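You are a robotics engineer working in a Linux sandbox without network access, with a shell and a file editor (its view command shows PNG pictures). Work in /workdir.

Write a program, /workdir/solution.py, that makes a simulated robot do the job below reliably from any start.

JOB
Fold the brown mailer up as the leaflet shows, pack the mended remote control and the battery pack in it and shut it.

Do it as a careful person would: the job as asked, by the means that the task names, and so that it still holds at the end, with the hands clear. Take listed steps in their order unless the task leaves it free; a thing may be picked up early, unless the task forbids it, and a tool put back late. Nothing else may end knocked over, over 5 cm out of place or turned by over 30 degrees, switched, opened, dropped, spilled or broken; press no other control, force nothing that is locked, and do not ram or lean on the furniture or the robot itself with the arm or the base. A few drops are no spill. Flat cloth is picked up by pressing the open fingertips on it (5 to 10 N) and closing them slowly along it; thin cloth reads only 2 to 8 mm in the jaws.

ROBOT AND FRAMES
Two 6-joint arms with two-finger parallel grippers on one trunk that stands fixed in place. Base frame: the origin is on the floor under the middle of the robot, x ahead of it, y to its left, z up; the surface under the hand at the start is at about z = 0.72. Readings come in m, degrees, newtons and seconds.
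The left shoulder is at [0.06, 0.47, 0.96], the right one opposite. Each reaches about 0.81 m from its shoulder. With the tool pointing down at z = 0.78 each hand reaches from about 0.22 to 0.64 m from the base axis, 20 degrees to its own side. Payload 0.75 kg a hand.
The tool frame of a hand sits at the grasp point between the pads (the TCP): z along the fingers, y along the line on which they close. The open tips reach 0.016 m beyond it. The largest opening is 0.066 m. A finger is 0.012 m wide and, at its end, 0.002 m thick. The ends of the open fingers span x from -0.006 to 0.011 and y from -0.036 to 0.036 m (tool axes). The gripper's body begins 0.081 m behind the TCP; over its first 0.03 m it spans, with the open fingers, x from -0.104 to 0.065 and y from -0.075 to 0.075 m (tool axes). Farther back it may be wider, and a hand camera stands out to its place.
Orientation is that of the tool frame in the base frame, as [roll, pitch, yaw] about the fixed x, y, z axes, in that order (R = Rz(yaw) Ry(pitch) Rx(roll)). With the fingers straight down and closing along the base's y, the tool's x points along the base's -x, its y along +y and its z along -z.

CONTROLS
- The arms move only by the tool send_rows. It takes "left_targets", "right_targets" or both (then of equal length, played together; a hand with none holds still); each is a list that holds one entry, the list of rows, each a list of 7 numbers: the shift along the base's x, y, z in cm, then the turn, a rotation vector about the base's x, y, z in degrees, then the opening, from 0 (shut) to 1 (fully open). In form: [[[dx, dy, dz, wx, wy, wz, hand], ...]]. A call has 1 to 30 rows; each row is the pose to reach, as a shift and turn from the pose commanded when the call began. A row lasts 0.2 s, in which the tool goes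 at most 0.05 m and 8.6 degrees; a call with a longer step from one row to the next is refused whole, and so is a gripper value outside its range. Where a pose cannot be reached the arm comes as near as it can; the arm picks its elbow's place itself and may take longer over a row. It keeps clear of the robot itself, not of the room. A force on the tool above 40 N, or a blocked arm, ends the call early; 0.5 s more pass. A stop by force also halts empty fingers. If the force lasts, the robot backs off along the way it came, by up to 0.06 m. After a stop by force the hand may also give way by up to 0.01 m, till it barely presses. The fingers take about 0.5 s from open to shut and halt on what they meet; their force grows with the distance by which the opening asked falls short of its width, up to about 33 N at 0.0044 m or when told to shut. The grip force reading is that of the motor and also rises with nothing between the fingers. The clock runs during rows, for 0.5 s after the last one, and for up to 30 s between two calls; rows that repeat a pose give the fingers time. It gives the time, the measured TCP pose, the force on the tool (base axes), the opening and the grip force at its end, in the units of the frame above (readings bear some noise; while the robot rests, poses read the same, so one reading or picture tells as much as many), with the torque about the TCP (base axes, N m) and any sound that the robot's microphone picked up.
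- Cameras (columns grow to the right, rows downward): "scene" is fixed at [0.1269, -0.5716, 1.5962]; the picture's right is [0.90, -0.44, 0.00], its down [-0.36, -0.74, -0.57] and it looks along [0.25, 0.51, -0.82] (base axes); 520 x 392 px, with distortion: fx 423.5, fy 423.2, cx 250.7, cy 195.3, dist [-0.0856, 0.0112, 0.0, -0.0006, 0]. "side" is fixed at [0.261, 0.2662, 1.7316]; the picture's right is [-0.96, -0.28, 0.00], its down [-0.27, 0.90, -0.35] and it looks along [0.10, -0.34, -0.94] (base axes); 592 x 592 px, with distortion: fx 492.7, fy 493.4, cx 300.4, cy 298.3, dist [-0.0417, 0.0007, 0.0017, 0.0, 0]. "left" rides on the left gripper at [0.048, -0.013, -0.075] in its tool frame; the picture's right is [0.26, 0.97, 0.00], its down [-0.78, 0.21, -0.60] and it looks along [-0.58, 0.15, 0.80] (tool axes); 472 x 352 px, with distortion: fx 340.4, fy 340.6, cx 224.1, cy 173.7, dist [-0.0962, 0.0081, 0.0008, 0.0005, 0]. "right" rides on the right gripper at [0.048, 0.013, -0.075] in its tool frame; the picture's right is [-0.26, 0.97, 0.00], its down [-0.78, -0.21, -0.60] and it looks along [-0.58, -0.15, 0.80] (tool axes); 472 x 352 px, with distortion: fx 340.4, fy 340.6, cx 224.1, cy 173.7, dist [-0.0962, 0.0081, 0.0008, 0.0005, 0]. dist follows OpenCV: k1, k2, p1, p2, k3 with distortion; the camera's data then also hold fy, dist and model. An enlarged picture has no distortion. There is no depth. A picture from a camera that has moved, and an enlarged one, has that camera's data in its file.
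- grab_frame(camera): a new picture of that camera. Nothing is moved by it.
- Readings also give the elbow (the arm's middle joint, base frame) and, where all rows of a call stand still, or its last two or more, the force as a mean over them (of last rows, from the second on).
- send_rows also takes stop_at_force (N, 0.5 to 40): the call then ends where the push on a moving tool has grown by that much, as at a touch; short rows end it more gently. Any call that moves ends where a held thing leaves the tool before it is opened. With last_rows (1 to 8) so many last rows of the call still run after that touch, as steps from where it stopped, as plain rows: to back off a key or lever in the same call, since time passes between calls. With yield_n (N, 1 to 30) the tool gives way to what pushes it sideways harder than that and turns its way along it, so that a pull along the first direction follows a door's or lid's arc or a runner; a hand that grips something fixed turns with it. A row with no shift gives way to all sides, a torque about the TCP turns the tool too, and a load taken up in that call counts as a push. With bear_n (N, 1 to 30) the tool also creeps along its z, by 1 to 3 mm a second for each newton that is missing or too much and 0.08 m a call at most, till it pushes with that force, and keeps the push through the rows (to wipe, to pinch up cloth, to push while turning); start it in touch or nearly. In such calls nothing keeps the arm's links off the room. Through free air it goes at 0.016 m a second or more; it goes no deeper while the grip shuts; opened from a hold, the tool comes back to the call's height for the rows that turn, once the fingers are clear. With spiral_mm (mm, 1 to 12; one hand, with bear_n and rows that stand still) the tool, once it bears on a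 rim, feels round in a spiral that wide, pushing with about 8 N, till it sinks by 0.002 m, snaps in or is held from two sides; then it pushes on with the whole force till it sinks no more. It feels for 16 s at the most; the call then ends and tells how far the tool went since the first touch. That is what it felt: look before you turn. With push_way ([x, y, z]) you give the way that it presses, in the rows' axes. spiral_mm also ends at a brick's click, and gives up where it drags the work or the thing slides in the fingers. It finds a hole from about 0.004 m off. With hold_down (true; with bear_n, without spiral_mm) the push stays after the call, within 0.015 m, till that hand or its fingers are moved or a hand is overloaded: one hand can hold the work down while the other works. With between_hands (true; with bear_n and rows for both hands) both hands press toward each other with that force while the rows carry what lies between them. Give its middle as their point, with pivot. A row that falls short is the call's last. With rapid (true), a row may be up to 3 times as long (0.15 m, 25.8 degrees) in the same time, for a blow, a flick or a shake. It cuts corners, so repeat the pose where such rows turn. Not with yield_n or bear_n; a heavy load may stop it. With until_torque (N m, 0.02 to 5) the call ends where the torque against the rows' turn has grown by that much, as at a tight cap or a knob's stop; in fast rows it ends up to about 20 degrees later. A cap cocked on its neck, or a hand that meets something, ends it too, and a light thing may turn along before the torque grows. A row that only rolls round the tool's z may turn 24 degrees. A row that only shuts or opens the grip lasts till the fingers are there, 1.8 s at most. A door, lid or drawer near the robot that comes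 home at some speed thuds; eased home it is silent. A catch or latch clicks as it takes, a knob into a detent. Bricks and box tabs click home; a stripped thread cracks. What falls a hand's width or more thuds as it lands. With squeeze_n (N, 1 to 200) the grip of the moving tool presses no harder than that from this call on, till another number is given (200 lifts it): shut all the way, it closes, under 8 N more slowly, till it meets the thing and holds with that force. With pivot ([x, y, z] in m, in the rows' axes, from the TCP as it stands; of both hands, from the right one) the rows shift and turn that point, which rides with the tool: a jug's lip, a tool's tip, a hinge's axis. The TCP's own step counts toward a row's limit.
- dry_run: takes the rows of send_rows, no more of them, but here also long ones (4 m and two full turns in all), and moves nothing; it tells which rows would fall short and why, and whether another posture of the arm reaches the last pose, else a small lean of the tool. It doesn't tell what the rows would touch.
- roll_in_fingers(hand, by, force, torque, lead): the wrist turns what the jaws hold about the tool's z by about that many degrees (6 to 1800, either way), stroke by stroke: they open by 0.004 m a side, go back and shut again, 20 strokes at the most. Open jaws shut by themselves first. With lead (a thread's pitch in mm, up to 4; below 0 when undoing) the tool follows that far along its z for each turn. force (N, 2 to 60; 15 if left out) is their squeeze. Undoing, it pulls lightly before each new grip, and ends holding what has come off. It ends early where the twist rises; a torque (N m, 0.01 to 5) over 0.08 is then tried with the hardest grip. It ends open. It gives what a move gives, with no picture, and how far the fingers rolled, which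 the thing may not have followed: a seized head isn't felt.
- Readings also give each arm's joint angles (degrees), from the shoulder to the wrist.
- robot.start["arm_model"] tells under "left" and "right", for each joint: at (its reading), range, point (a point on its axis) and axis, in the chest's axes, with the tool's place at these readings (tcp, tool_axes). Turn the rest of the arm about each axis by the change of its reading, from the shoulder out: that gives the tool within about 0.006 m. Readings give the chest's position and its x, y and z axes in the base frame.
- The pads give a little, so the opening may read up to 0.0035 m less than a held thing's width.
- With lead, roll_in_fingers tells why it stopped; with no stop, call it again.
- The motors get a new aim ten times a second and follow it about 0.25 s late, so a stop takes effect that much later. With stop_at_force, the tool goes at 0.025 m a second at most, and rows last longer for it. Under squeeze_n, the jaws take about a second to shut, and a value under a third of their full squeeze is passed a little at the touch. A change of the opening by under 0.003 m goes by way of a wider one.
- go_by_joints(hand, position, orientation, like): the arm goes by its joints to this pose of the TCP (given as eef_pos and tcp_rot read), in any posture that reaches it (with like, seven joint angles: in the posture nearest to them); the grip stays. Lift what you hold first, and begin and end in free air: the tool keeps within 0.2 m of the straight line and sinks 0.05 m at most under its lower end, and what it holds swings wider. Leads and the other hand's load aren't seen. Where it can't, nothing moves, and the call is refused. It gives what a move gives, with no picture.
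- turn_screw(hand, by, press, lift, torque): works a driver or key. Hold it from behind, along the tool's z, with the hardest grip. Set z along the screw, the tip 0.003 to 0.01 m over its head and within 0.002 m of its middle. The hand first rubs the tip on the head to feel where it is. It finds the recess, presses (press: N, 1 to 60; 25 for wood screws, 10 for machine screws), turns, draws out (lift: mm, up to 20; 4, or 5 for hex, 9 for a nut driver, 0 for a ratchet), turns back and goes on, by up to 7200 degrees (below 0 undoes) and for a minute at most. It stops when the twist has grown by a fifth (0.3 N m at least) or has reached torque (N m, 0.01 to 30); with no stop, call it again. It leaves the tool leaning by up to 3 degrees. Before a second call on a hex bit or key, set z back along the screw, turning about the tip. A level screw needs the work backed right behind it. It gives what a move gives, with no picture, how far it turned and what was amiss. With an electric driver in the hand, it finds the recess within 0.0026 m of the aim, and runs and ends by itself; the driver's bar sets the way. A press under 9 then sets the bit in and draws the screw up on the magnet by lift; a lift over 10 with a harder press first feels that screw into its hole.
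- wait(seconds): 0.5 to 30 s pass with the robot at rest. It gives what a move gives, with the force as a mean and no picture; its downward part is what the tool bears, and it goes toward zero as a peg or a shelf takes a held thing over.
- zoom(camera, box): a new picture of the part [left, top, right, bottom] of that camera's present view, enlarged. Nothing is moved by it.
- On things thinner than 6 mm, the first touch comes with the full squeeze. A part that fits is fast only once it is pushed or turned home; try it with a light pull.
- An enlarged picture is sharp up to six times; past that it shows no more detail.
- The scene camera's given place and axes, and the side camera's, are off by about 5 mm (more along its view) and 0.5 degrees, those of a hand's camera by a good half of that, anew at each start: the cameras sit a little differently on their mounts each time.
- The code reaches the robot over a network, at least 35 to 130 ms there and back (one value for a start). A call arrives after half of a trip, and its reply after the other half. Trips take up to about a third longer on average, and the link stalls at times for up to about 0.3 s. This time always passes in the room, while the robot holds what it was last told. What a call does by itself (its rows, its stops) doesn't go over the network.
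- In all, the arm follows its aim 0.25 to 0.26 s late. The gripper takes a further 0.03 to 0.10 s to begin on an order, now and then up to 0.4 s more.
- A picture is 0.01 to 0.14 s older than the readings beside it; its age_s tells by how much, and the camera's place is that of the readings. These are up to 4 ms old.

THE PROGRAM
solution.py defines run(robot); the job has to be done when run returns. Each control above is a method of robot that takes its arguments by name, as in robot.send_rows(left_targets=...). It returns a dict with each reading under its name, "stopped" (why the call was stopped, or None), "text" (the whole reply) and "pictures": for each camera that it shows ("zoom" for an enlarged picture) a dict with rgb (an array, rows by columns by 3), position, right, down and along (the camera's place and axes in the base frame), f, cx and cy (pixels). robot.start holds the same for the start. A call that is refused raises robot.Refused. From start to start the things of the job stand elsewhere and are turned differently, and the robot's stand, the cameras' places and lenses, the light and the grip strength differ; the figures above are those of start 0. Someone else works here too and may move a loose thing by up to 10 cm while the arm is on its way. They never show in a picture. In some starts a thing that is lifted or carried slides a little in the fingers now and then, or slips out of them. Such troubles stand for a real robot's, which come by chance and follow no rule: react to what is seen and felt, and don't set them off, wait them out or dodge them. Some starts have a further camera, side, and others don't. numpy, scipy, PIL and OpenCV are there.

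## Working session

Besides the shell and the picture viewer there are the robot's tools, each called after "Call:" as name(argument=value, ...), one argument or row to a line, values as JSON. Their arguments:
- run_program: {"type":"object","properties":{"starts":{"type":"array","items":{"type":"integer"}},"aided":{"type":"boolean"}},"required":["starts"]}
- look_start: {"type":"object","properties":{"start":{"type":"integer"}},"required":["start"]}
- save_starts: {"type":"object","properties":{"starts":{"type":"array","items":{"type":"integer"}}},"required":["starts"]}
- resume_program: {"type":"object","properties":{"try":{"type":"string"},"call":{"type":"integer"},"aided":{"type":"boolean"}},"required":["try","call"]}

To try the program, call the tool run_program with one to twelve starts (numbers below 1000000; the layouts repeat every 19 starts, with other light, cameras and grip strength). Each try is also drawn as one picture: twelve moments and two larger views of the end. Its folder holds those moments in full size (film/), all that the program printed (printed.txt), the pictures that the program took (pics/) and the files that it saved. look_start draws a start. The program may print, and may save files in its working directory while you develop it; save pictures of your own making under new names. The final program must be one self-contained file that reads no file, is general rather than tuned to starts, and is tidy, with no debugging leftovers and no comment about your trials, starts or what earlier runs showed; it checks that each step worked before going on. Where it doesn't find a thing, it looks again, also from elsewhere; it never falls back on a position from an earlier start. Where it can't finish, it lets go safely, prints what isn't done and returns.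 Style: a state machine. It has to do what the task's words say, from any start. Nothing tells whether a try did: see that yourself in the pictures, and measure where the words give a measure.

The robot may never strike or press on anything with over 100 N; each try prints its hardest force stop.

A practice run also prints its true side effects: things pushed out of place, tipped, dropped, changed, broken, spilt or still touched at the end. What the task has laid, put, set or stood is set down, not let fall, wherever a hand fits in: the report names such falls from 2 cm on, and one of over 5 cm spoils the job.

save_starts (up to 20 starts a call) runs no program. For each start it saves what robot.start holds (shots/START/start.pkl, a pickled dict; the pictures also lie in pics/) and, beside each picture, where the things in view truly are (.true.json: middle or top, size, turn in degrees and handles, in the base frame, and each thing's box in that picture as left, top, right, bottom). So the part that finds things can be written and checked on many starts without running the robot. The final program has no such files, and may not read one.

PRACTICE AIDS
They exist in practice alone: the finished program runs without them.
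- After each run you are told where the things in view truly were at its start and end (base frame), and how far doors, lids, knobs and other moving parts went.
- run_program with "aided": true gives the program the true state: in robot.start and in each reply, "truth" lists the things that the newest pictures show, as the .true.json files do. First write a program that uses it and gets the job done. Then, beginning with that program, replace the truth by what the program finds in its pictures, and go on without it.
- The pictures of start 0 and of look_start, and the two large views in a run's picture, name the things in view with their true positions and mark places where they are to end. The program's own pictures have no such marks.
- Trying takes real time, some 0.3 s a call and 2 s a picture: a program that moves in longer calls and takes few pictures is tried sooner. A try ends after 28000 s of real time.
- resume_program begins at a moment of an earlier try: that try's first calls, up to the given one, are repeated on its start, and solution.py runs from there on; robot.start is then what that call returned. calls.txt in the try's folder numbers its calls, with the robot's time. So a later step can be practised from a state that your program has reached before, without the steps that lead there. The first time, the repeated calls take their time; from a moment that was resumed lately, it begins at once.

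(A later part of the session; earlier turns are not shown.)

View /workdir/view/o1.png

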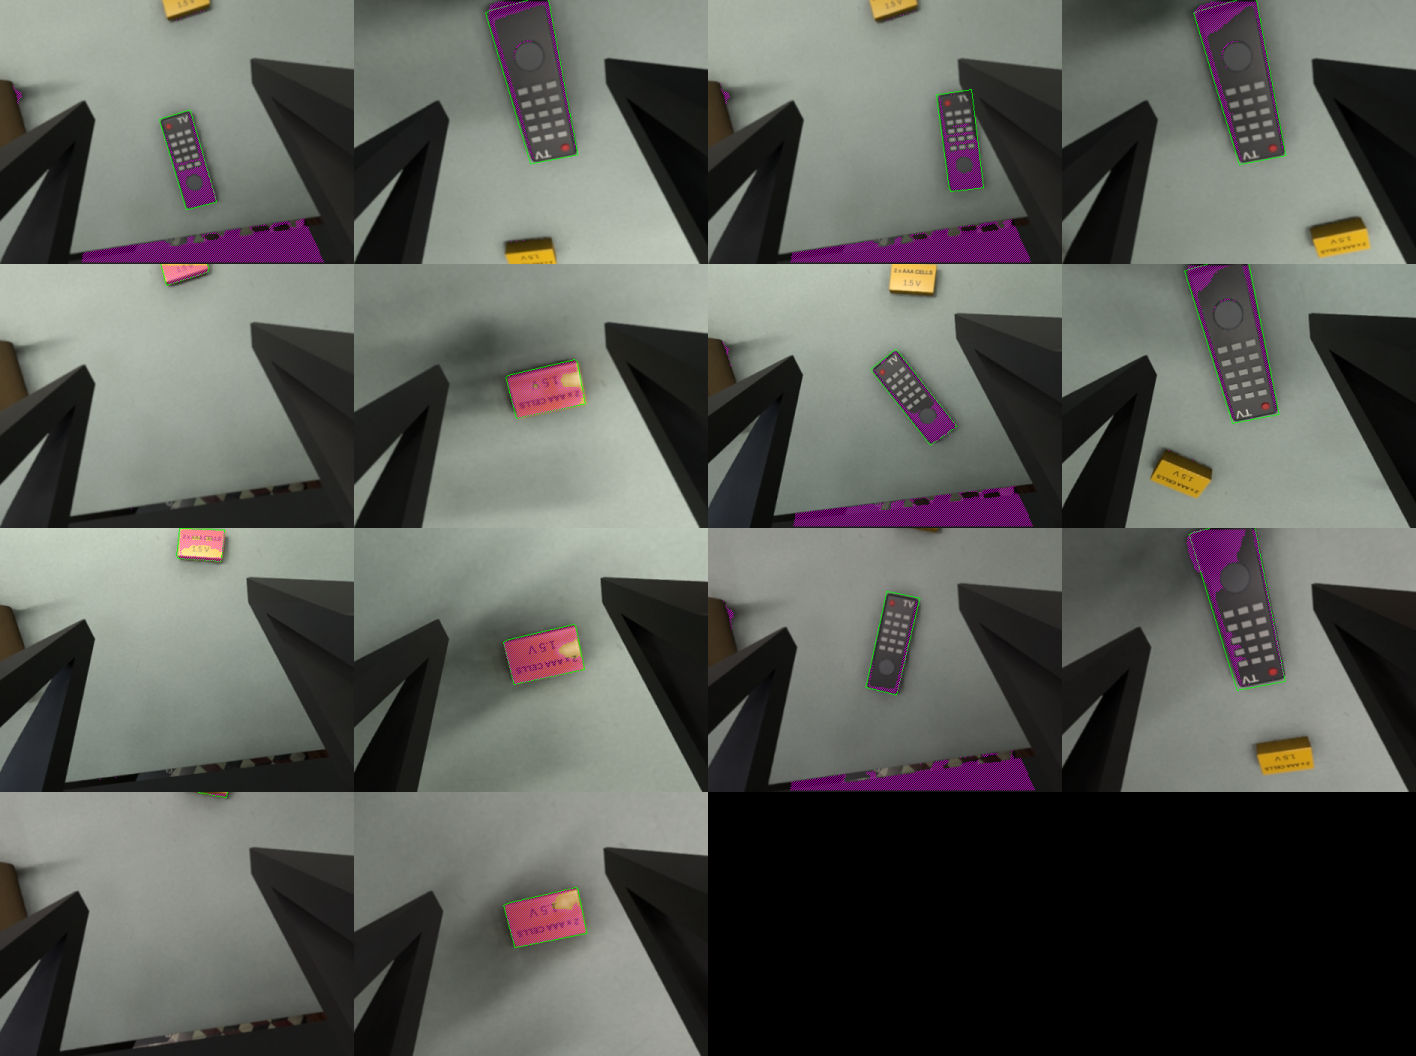

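```bash
cd /workdir; ls; wc -l src/*.py dev/*.py
```

```text
dev
old
pics
runs
shots
solution.py
src
start0
view
   360 src/a_base.py
   154 src/b_model.py
   199 src/c_move.py
   299 src/d_see.py
   346 src/e_hands.py
   221 src/f_job.py
     4 src/z_run.py
    11 dev/a3.py
    24 dev/a3b.py
    39 dev/a3c.py
    20 dev/a3d.py
    15 dev/a4.py
     7 dev/a5.py
     3 dev/cal0.py
    53 dev/dry.py
    57 dev/dry2.py
    19 dev/e1.py
    13 dev/e10.py
    21 dev/e11.py
    24 dev/e12.py
    11 dev/e13.py
     5 dev/e14.py
    22 dev/e15.py
     4 dev/e16.py
    25 dev/e17.py
    19 dev/e18.py
     6 dev/e19.py
    18 dev/e2.py
    29 dev/e20.py
    24 dev/e21.py
    24 dev/e22.py
    19 dev/e23.py
     8 dev/e24.py
     6 dev/e25.py
     3 dev/e26.py
     8 dev/e27.py
     7 dev/e28.py
     4 dev/e29.py
    28 dev/e3.py
    11 dev/e30.py
     8 dev/e31.py
    13 dev/e32.py
     9 dev/e33.py
    15 dev/e34.py
     8 dev/e35.py
     4 dev/e36.py
    19 dev/e37.py
    18 dev/e38.py
    23 dev/e39.py
    32 dev/e4.py
     9 dev/e40.py
     9 dev/e41.py
     9 dev/e42.py
    15 dev/e43.py
     9 dev/e44.py
     9 dev/e45.py
    20 dev/e5.py
    16 dev/e6.py
    27 dev/e7.py
    34 dev/e8.py
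    19 dev/e9.py
    50 dev/flat.py
    14 dev/g1.py
     9 dev/g2.py
     6 dev/g3.py
     9 dev/g4.py
    10 dev/g5.py
     8 dev/g6.py
     9 dev/g7.py
    16 dev/g8.py
     5 dev/g9.py
   105 dev/geo.py
    23 dev/geo0.py
   117 dev/h.py
    31 dev/kin.py
    15 dev/ld.py
    12 dev/lib.py
    18 dev/lk.py
     9 dev/mk.py
    10 dev/mk2.py
    18 dev/mont.py
   532 dev/prim.py
   331 dev/prim_old.py
    23 dev/rect.py
    10 dev/t1.py
    24 dev/tm.py
    37 dev/x2.py
    68 dev/x3.py
    75 dev/xlib.py
  4089 total
```

```bash
cd /workdir; cat src/a_base.py src/b_model.py
```

```text
import re
from collections import Counter

import numpy as np
import cv2
from scipy.spatial.transform import Rotation

TABLE = 0.72
HANDS = ("left", "right")
X, Y, Z = np.eye(3)


class Trouble(Exception):
    """A step did not work out."""


class GiveUp(Exception):
    """A step has failed too often."""


class Slip(Trouble):
    """What a hand carried has left it."""


# ---------------------------------------------------------------- geometry

def unit(v):
    v = np.asarray(v, float)
    return v / np.linalg.norm(v)


def spin(vector):
    """Rotation matrix of a rotation vector in radians."""
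    return cv2.Rodrigues(np.asarray(vector, float))[0]


def turn(axis, degrees):
    return spin(np.asarray(axis, float) * np.radians(degrees))


def log_turn(R):
    return Rotation.from_matrix(R).as_rotvec()


def tool_axes(along, closing):
    """Tool frame with the fingers along one direction, closing along another."""
    z = unit(along)
    y = unit(closing - z * np.dot(closing, z))
    return np.column_stack([np.cross(y, z), y, z])


def rot_z(a):
    c, s = np.cos(a), np.sin(a)
    return np.array([[c, -s, 0], [s, c, 0], [0, 0, 1.0]])


def rot_y(a):
    c, s = np.cos(a), np.sin(a)
    return np.array([[c, 0, s], [0, 1.0, 0], [-s, 0, c]])


def wrap(a):
    return (a + np.pi) % (2 * np.pi) - np.pi


def camera_pose(picture):
    u, _, v = np.linalg.svd(np.column_stack([picture["right"], picture["down"], picture["along"]]))
    return u @ v, np.array(picture["position"], float)


# ---------------------------------------------------------------- the arms

UPPER_ARM = np.array([0.05955, 0.0, 0.3])
FOREARM, HAND_LENGTH = 0.3, 0.1997
TIP = np.array([0.0025, 0.0, 0.016])        # middle of the fingertips, from the TCP
FULL_OPENING = 0.066
JOINT_LOW = np.radians([-175, -104, 2, -175, -105, -175])
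JOINT_HIGH = np.radians([175, 70, 178, 175, 126, 175])
STIFFNESS = np.array([80.0, 280.0, 160.0, 25.0, 60.0, 10.0])        # N m per radian
SAG = np.radians([0, 0.125, 0.115, 0.85, 0.5, 0])                    # per N m of weight
SLACK = np.radians([0.28, 0.17, 0.42, 0.17, 0.15, 0.35])             # friction band
SLACK_PER_LOAD = np.radians([0, 0.062, 0, 0, 0, 0])


class Arm:
    """One arm: its kinematics, their calibration and its friction."""

    def __init__(self, name, reply):
        self.name = name
        self.side = 1 if name == "left" else -1
        self.signs = np.array([-1, 1, 1, -1, 1, -1]) if name == "left" else np.ones(6)
        self.shoulder = np.array([0.06, 0.47 * self.side, 0.96])
        self.offsets, self.stand, self.mount = np.zeros((3, 6))
        self.leaning = np.zeros(6)      # which way each joint last moved
        self.trim = np.zeros(6)         # correction learnt from the readings
        self.push = np.zeros(3)
        self.grip = 1.0
        self.lost = True                # the commanded pose is known only roughly
        self.read(reply)
        self.goal = self.q.copy()
        self.aim = self.chain(self.q)[:2]
        axes, place = camera_pose(reply["pictures"][name])
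        self.eye = self.axes.T @ axes, self.axes.T @ (place - self.tcp) - TIP       # the camera, from the fingertips

    def read(self, reply):
        name = self.name
        rough = np.radians(reply[name + "_joint angles"])[[0, 1, 3, 4, 5, 6]] * self.signs
        self.tcp = np.array(reply[name + "_eef_pos"], float)
        self.axes = Rotation.from_euler("xyz", reply[name + "_tcp_rot"], degrees=True).as_matrix()
        fine = self.solve(self.tcp, self.axes, rough)
        self.q = fine if fine is not None and np.abs(fine - rough).max() < 0.02 else rough
        self.opening = reply[name + "_opening"]
        self.force = np.array(reply[name + "_wrist_force"], float)

    def chain(self, q):
        """TCP, tool axes, and a point and the axis of each joint."""
        waist = rot_z(q[0])
        upper = waist @ rot_y(q[1])
        fore = upper @ rot_y(q[2])
        rolled = fore @ rot_z(q[3])
        R = rolled @ rot_y(q[4]) @ rot_z(q[5])
        elbow = self.shoulder + upper @ UPPER_ARM
        wrist = elbow + fore[:, 2] * FOREARM
        points = np.array([self.shoulder, self.shoulder, elbow, wrist, wrist, wrist])
        axes = np.array([Z, waist[:, 1], waist[:, 1], fore[:, 2], rolled[:, 1], R[:, 2]])
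        return wrist + R[:, 2] * HAND_LENGTH, R, points, axes

    def solve(self, tcp, R, near=None):
        """Joint angles for a TCP pose, or None where it is out of reach."""
        w = tcp - R[:, 2] * HAND_LENGTH - self.shoulder
        upper, kink = np.linalg.norm(UPPER_ARM), np.arctan2(UPPER_ARM[0], UPPER_ARM[2])
        c = (w @ w - upper ** 2 - FOREARM ** 2) / (2 * upper * FOREARM)
        if abs(c) > 1:
            return None
        bend = np.arccos(c)
        lift = np.arctan2(np.hypot(w[0], w[1]), w[2]) - np.arctan2(FOREARM * np.sin(bend), upper + FOREARM * c)
        waist = np.arctan2(w[1], w[0])
        M = (rot_z(waist) @ rot_y(lift + bend)).T @ R
        q = np.array([waist, lift - kink, bend + kink, np.arctan2(M[1, 2], M[0, 2]),
                      np.arccos(np.clip(M[2, 2], -1, 1)), np.arctan2(M[2, 1], -M[2, 0])])
        if near is not None:
            other = np.r_[q[:3], wrap(q[3] + np.pi), -q[4], wrap(q[5] + np.pi)]
            if np.abs(other - near).sum() < np.abs(q - near).sum():
                return other
        return q

    def pose(self, q=None):
        """True place of the fingertips and true tool axes."""
        tcp, R = self.chain((self.q if q is None else q) + self.offsets)[:2]
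        tilt = spin(self.stand[3:])
        return self.shoulder + self.stand[:3] + tilt @ (tcp + R @ TIP - self.shoulder), tilt @ R

    def joints_for(self, tip, R):
        """Readings at which the fingertips truly have this pose, or None."""
        tilt = spin(self.stand[3:]).T
        q = self.solve(self.shoulder + tilt @ (tip - R @ TIP - self.shoulder - self.stand[:3]), tilt @ R)
        return None if q is None else q - self.offsets

    def room(self, tip, R):
        """Degrees left to the nearest joint limit or to the stretched wrist."""
        q = self.joints_for(tip, R)
        if q is None:
            return -90.0
        return np.degrees(min((q - JOINT_LOW).min(), (JOINT_HIGH - q).min(), q[4] - 0.1, q[2] - 0.35))

    def weight(self, q):
        """Torque of the arm's own weight on each joint."""
        _, R, points, axes = self.chain(q)
        elbow, wrist = points[2], points[3]
        torque = np.zeros(6)
        for mass, centre, n in ((0.97, 0.3 * self.shoulder + 0.7 * elbow, 2), (0.85, 0.6 * elbow + 0.4 * wrist, 3),
                                (0.45, 0.25 * elbow + 0.75 * wrist, 4), (0.72, wrist + R @ [-0.01, 0, 0.1], 6)):
            arm = centre - points[:n]
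            torque[:n] += 9.81 * mass * (arm[:, 0] * axes[:n, 1] - arm[:, 1] * axes[:n, 0])
        return torque

    def jacobian(self, q):
        tcp, R, points, axes = self.chain(q)
        return np.cross(axes, tcp + R @ TIP - points).T

    def command(self, q, push):
        """TCP pose to ask for, so that the arm comes to rest at q and pushes with this force."""
        load, effort = self.weight(q), self.jacobian(q).T @ push
        self.leaning = np.clip(self.leaning + (q - self.goal) / np.radians(0.15), -1, 1)
        self.goal, self.push = q, push
        self.slack = SLACK + SLACK_PER_LOAD * np.abs(load - effort)
        return self.chain(q - SAG * load + self.slack * self.leaning + self.trim + effort / STIFFNESS)[:2]

    def miss(self):
        """Where the fingertips are, from where they were to go."""
        return self.pose()[0] - self.pose(self.goal)[0]

    def correct(self):
        """Trim the command by what the joints fell short."""
        short = self.goal - self.q
        wrong = np.abs(short) > np.radians([0.07, 0.07, 0.08, 0.25, 0.2, 0.5])
        back = wrong & (short * self.leaning < 0)
        self.leaning = np.where(back, np.sign(short), self.leaning)
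        self.trim += np.where(wrong, short, 0) - 0.6 * back * self.slack * np.sign(short)
        self.trim = np.clip(self.trim, -0.025, 0.025)


class Way:
    """Rows for one hand, built piece by piece from where it was last sent."""

    def __init__(self, arm):
        self.arm = arm
        self.q, self.grip, self.push = arm.goal, arm.grip, arm.push
        self.tip, self.R = arm.pose(arm.goal)
        self.rows = []

    def add(self, q):
        if q is None or (q < JOINT_LOW).any() or (q > JOINT_HIGH).any() or np.abs(q - self.q).max() > 1.0:
            raise Trouble("the %s arm cannot reach there" % self.arm.name)
        (first, before), (last, after) = self.arm.chain(self.q)[:2], self.arm.chain(q)[:2]
        n = int(max(np.linalg.norm(last - first) / 0.09, np.linalg.norm(log_turn(after @ before.T)) / 0.33)) + 1
        self.rows += [(self.q + (q - self.q) * (k + 1) / n, self.grip, self.push) for k in range(n)]
        self.q = q

    def to(self, tip=None, R=None, grip=None, push=None, step=0.025, degrees=6.0):
        """Go straight to a pose of the fingertips."""
        tip = self.tip if tip is None else np.asarray(tip, float)
        R = self.R if R is None else R
        start, end = self.push, self.push if push is None else np.asarray(push, float)
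        self.grip = self.grip if grip is None else grip
        about = log_turn(R @ self.R.T)
        n = int(max(np.linalg.norm(tip - self.tip) / step, np.degrees(np.linalg.norm(about)) / degrees) + 0.999) or 1
        for s in np.arange(1, n + 1) / n:
            self.push = start + (end - start) * s
            self.add(self.arm.joints_for(self.tip + (tip - self.tip) * s, spin(about * s) @ self.R))
        self.tip, self.R = tip, R
        return self

    def by(self, shift, **more):
        return self.to(self.tip + shift, **more)

    def stay(self, rows=1):
        for _ in range(rows):
            self.add(self.q)
        return self

    def swing(self, tip, R, grip=None):
        """Go to a pose through free air, the fingertips straight, the wrist by its joints."""
        tip = np.asarray(tip, float)
        first, last = self.q, self.arm.joints_for(tip, R)
        if last is None:
            raise Trouble("the %s arm cannot reach there" % self.arm.name)
        self.grip = self.grip if grip is None else grip
        n = int(max(np.linalg.norm(tip - self.tip) / 0.06, np.abs(last - first).max() / 0.24) + 2)
        for s in np.arange(1, n + 1) / n:
            s = 0.5 * s + 0.25 * (1 - np.cos(np.pi * s))
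            q = first + (last - first) * s
            for _ in range(3):
                error = self.tip + (tip - self.tip) * s - self.arm.pose(q)[0]
                q[:3] += np.linalg.lstsq(self.arm.jacobian(q)[:, :3], error, rcond=1e-2)[0]
            self.add(q)
        self.tip, self.R = tip, R
        return self


class Body:
    """Both arms, and the calls that move them."""

    def __init__(self, robot):
        self.robot = robot
        self.arms = {name: Arm(name, robot.start) for name in HANDS}
        self.left, self.right = self.arms["left"], self.arms["right"]
        self.reply = robot.start
        self.clicks, self.carrying = 0, False

    def take(self, reply):
        self.reply = reply
        for arm in self.arms.values():
            arm.read(reply)
        self.clicks += reply["text"].lower().count("click")

    def steer(self, arm, tcp, R):
        """Command a pose outright, so that the commanded pose is known exactly afterwards."""
        like = np.insert(np.degrees(arm.goal * arm.signs), 2, 0.0)
        self.take(self.robot.go_by_joints(hand=arm.name, position=tcp.tolist(), like=like.tolist(),
                                          orientation=Rotation.from_matrix(R).as_euler("xyz", degrees=True).tolist()))
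        arm.aim, arm.lost = (tcp, R), False

    def regain(self, arm):
        """Make sure of the commanded pose of a hand that stands in free air."""
        if arm.lost or np.linalg.norm(arm.miss()) > 0.008:
            arm.trim[:] = 0
            self.steer(arm, *arm.command(arm.goal, np.zeros(3)))

    def send(self, ways, first, **options):
        """Send up to 30 rows in one call; tell how many of them ran."""
        targets, aims, long_rows = {}, {}, False
        for way in ways:
            arm, rows = way.arm, []
            before = arm.aim
            for q, grip, push in way.rows[first:first + 30]:
                tcp, R = arm.command(q, push)
                rows.append([*((tcp - arm.aim[0]) * 100), *np.degrees(log_turn(R @ arm.aim[1].T)), grip])
                long_rows |= np.linalg.norm(tcp - before[0]) > 0.049
                long_rows |= np.linalg.norm(log_turn(R @ before[1].T)) > 0.148
                before, arm.grip = (tcp, R), grip
            targets[arm.name + "_targets"] = [np.array(rows).tolist()]
            aims[arm] = before
        if long_rows:
            targets["rapid"] = True
        self.take(self.robot.send_rows(**targets, **options))
        for arm, aim in aims.items():
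            arm.aim = aim
        stop = self.reply["stopped"] or ""
        if not stop and "out of reach" not in self.reply["text"]:
            return len(rows)
        row = re.search(r"row (\d+)", stop)
        done = int(row.group(1)) if row else len(rows)
        for way in ways:
            way.arm.goal, way.arm.grip, way.arm.push = way.rows[first + done - 1]
        self.resume(aims, stop)
        return done

    def resume(self, moving, stop):
        """After a call that was cut short the robot commands both hands to where they are: take them up from there."""
        harmless = "left the tool" in stop or not stop
        idle = [arm for arm in self.arms.values() if stop and arm not in moving]
        for arm in idle:
            arm.aim, arm.lost = (arm.tcp, arm.axes), True
        if idle and harmless:
            self.play(Way(idle[0]).stay())
        for arm in moving:
            self.steer(arm, *(arm.command(arm.goal, arm.push) if harmless else arm.command(arm.q, np.zeros(3))))
        if not harmless:
            raise Trouble(stop)
        if stop and self.carrying:
            raise Slip(stop)

    def play(self, *ways, **options):
        """Send the rows of one or two hands."""
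        count, first = max(len(way.rows) for way in ways), 0
        for way in ways:
            way.stay(count - len(way.rows))
        while first < count:
            first += self.send(ways, first, **options)

    def settle(self, *arms, within=0.001, tries=3):
        """Bring hands that stand in free air closely to where they were sent."""
        for _ in range(tries):
            off = [arm for arm in arms if np.linalg.norm(arm.miss()) > within]
            if not off:
                return
            for arm in off:
                arm.correct()
            self.play(*[Way(arm).stay() for arm in off])

    def go(self, *ways, within=0.001):
        """Play rows that end in free air, and settle there."""
        for way in ways:
            way.arm.trim *= 0.5
        self.play(*ways)
        self.settle(*[way.arm for way in ways], within=within)

    def wait(self, seconds):
        self.take(self.robot.wait(seconds=seconds))


# ---------------------------------------------------------------- the mailer
# Millimetres in the mailer's frame: x to its right, y toward the lid, z up from the table.

CARD = 3.0
WALL_Y, EAR_X, SIDE_X, TOP_X, INNER_X, RIM_X = 59.0, 95.0, 98.2, 159.4, 166.1, 224.5
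LID_Y, WING_X, FLAP_Y = 120.0, 87.0, 234.0


def mirrored(half):
    return half + [(-x, y) for x, y in half[::-1]]


def mailer_panels():
    """Each panel's parent, a point of its crease, its outward direction and its outline when flat."""
    panels = {
        "base": (None, None, None, mirrored([(SIDE_X, -WALL_Y), (SIDE_X, WALL_Y)])),
        "front": ("base", (0, -WALL_Y), -Y, mirrored(
            [(0.1, -109.5), (5.5, -111), (9.2, -114.5), (10.6, -120), (EAR_X, -120), (EAR_X, -WALL_Y)])),
        "back": ("base", (0, WALL_Y), Y, mirrored([(EAR_X, WALL_Y), (EAR_X, LID_Y)])),
        "lid": ("back", (0, LID_Y), Y, mirrored([(87.5, LID_Y), (87.5, FLAP_Y)])),
        "flap": ("lid", (0, FLAP_Y), Y, mirrored(
            [(82.3, FLAP_Y), (82.3, 267), (80.5, 275), (76, 282), (69, 287), (61, 288.7)]))}
    ear = [(EAR_X, 61.8), (146, 61.8), (149.3, 65.5), (149.3, 102.3), (125, 115.7), (EAR_X, 118.3)]
    wing = [(87.5, 122.5), (95.5, 124), (104, 128), (113, 135), (121.5, 144.5), (130, 156.5), (138.8, 171),
            (138.8, 209.5), (87.5, 227.5)]
    inner = [(INNER_X, -56.3), (RIM_X, -53.3), (RIM_X, -42.5), (227.5, -40), (227.5, -22), (RIM_X, -19.5)]
    inner += [(x, -y) for x, y in inner[::-1]]
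    outer = [(SIDE_X, -60.5), (TOP_X, -60.5), (TOP_X, 60.5), (SIDE_X, 60.5)]
    top = [(TOP_X, -56.5), (INNER_X, -56.5), (INNER_X, 56.5), (TOP_X, 56.5)]
    for s in (1, -1):
        for name, parent, x, outline in (
                ("front ear", "front", EAR_X, [(x, -y) for x, y in ear[::-1]]), ("back ear", "back", EAR_X, ear),
                ("wing", "lid", WING_X, wing), ("outer", "base", SIDE_X, outer),
                ("top", ("outer", s), TOP_X, top), ("inner", ("top", s), INNER_X, inner)):
            panels[name, s] = (parent, (s * x, 0), s * X, [(s * u, v) for u, v in outline[::s]])
    return panels


PANELS = mailer_panels()
NAMES = list(PANELS)
PARENT = [NAMES.index(PANELS[name][0]) if PANELS[name][0] else None for name in NAMES]
HINGE = np.array([[*(PANELS[name][1] or (0, 0)), CARD / 2] for name in NAMES], float)
CREASE = np.array([Z if name == "base" else np.cross(PANELS[name][2], Z) for name in NAMES])
OUTLINES = [np.array(PANELS[name][3], float) for name in NAMES]
CORNERS = [np.array([[x, y, z] for x, y in outline for z in (0, CARD)]) for outline in OUTLINES]


def carried_by():
    """Which panels (rows) move with which crease (columns); the base's turn counts as the first crease."""
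    table = np.eye(len(NAMES), dtype=bool)
    for k in range(1, len(NAMES)):
        table[k] |= table[PARENT[k]]
    return table


def blank_map():
    """The flat blank as a picture of panel numbers, two pixels to the millimetre."""
    picture = np.full((1200, 1200), 255, np.uint8)
    for k, outline in enumerate(OUTLINES):
        cv2.fillPoly(picture, [np.round(outline * 2 + 600).astype(np.int32)], k)
    return picture


def rim_samples(spacing=4.5):
    """Points along the panels' outlines, their outward normals, their panels, and whether the card is cut there."""
    points, normals, owners = [], [], []
    for k, outline in enumerate(OUTLINES):
        sense = np.sign(cv2.contourArea(outline.astype(np.float32), True))
        for a, b in zip(outline, np.roll(outline, -1, axis=0)):
            count = int(np.linalg.norm(b - a) / spacing)
            points += [[*(a + (b - a) * (i + 0.5) / count), CARD / 2] for i in range(count)]
            normals += [sense * unit([b[1] - a[1], a[0] - b[0], 0]) for _ in range(count)]
            owners += [k] * count
    points, normals, owners = np.array(points), np.array(normals), np.array(owners)
    beyond = np.round((points + 1.5 * normals) * 2 + 600).astype(int)
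    joined = [other != 255 and (PARENT[other] == k or PARENT[k] == other)
              for k, other in zip(owners, BLANK[beyond[:, 1], beyond[:, 0]])]
    return points, normals, owners, ~np.array(joined)


CARRIED, BLANK = carried_by(), blank_map()
RIM, RIM_NORMAL, RIM_PANEL, RIM_CUT = rim_samples()


class Place:
    """A place and a turn on the table."""

    def __init__(self, x, y, yaw):
        self.state = np.array([x, y, yaw], float)       # mm and degrees

    @property
    def origin(self):
        return np.array([self.state[0] / 1000, self.state[1] / 1000, TABLE])

    @property
    def axes(self):
        return turn(Z, self.state[2])

    def within(self, point):
        return (np.asarray(point, float) - self.origin) @ self.axes * 1000


class Mailer(Place):
    """Where the mailer lies; its state goes on with the angles of the creases."""

    def __init__(self, x, y, yaw):
        super().__init__(x, y, yaw)
        self.state = np.r_[self.state, np.zeros(len(NAMES) - 1)]

    def __getitem__(self, crease):
        return self.state[figure(crease)]

    def __setitem__(self, crease, degrees):
        self.state[figure(crease)] = degrees

    def frames(self):
        """For each panel, the turn and the shift (mm) that take it from the flat blank to where it is."""
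        turns, shifts = [self.axes], [self.origin * 1000]
        for k in range(1, len(NAMES)):
            bend, R = turn(CREASE[k], self.state[k + 2]), turns[PARENT[k]]
            turns.append(R @ bend)
            shifts.append(shifts[PARENT[k]] + R @ (HINGE[k] - bend @ HINGE[k]))
        return np.array(turns), np.array(shifts)

    def cover(self, views):
        """Card pixels less table pixels under the model."""
        solids = [corners @ R.T + shift for corners, R, shift in zip(CORNERS, *self.frames())]
        return sum(view.poll(view.votes["card"], solids) for view in views)


def figure(crease):
    """Where a crease's angle stands in the mailer's state."""
    return NAMES.index(crease) + 2


class Item(Place):
    """A block-shaped thing to pack; its x runs along its length."""

    def __init__(self, name, colour, size):
        super().__init__(0, 0, 0)
        self.name, self.colour, self.size = name, colour, size

    def solid(self, margin=0):
        length, width, height = self.size
        corners = [(x * (length / 2 + margin), y * (width / 2 + margin), z)
                   for x in (-1, 1) for y in (-1, 1) for z in (1, height - 1)]
        return [corners @ self.axes.T + self.origin * 1000]

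    def cover(self, views):
        """Pixels of its colour within its outline, and of another just outside."""
        return sum(2 * view.poll(view.votes[self.colour], self.solid())
                   - view.poll(view.votes[self.colour], self.solid(8)) for view in views)
```

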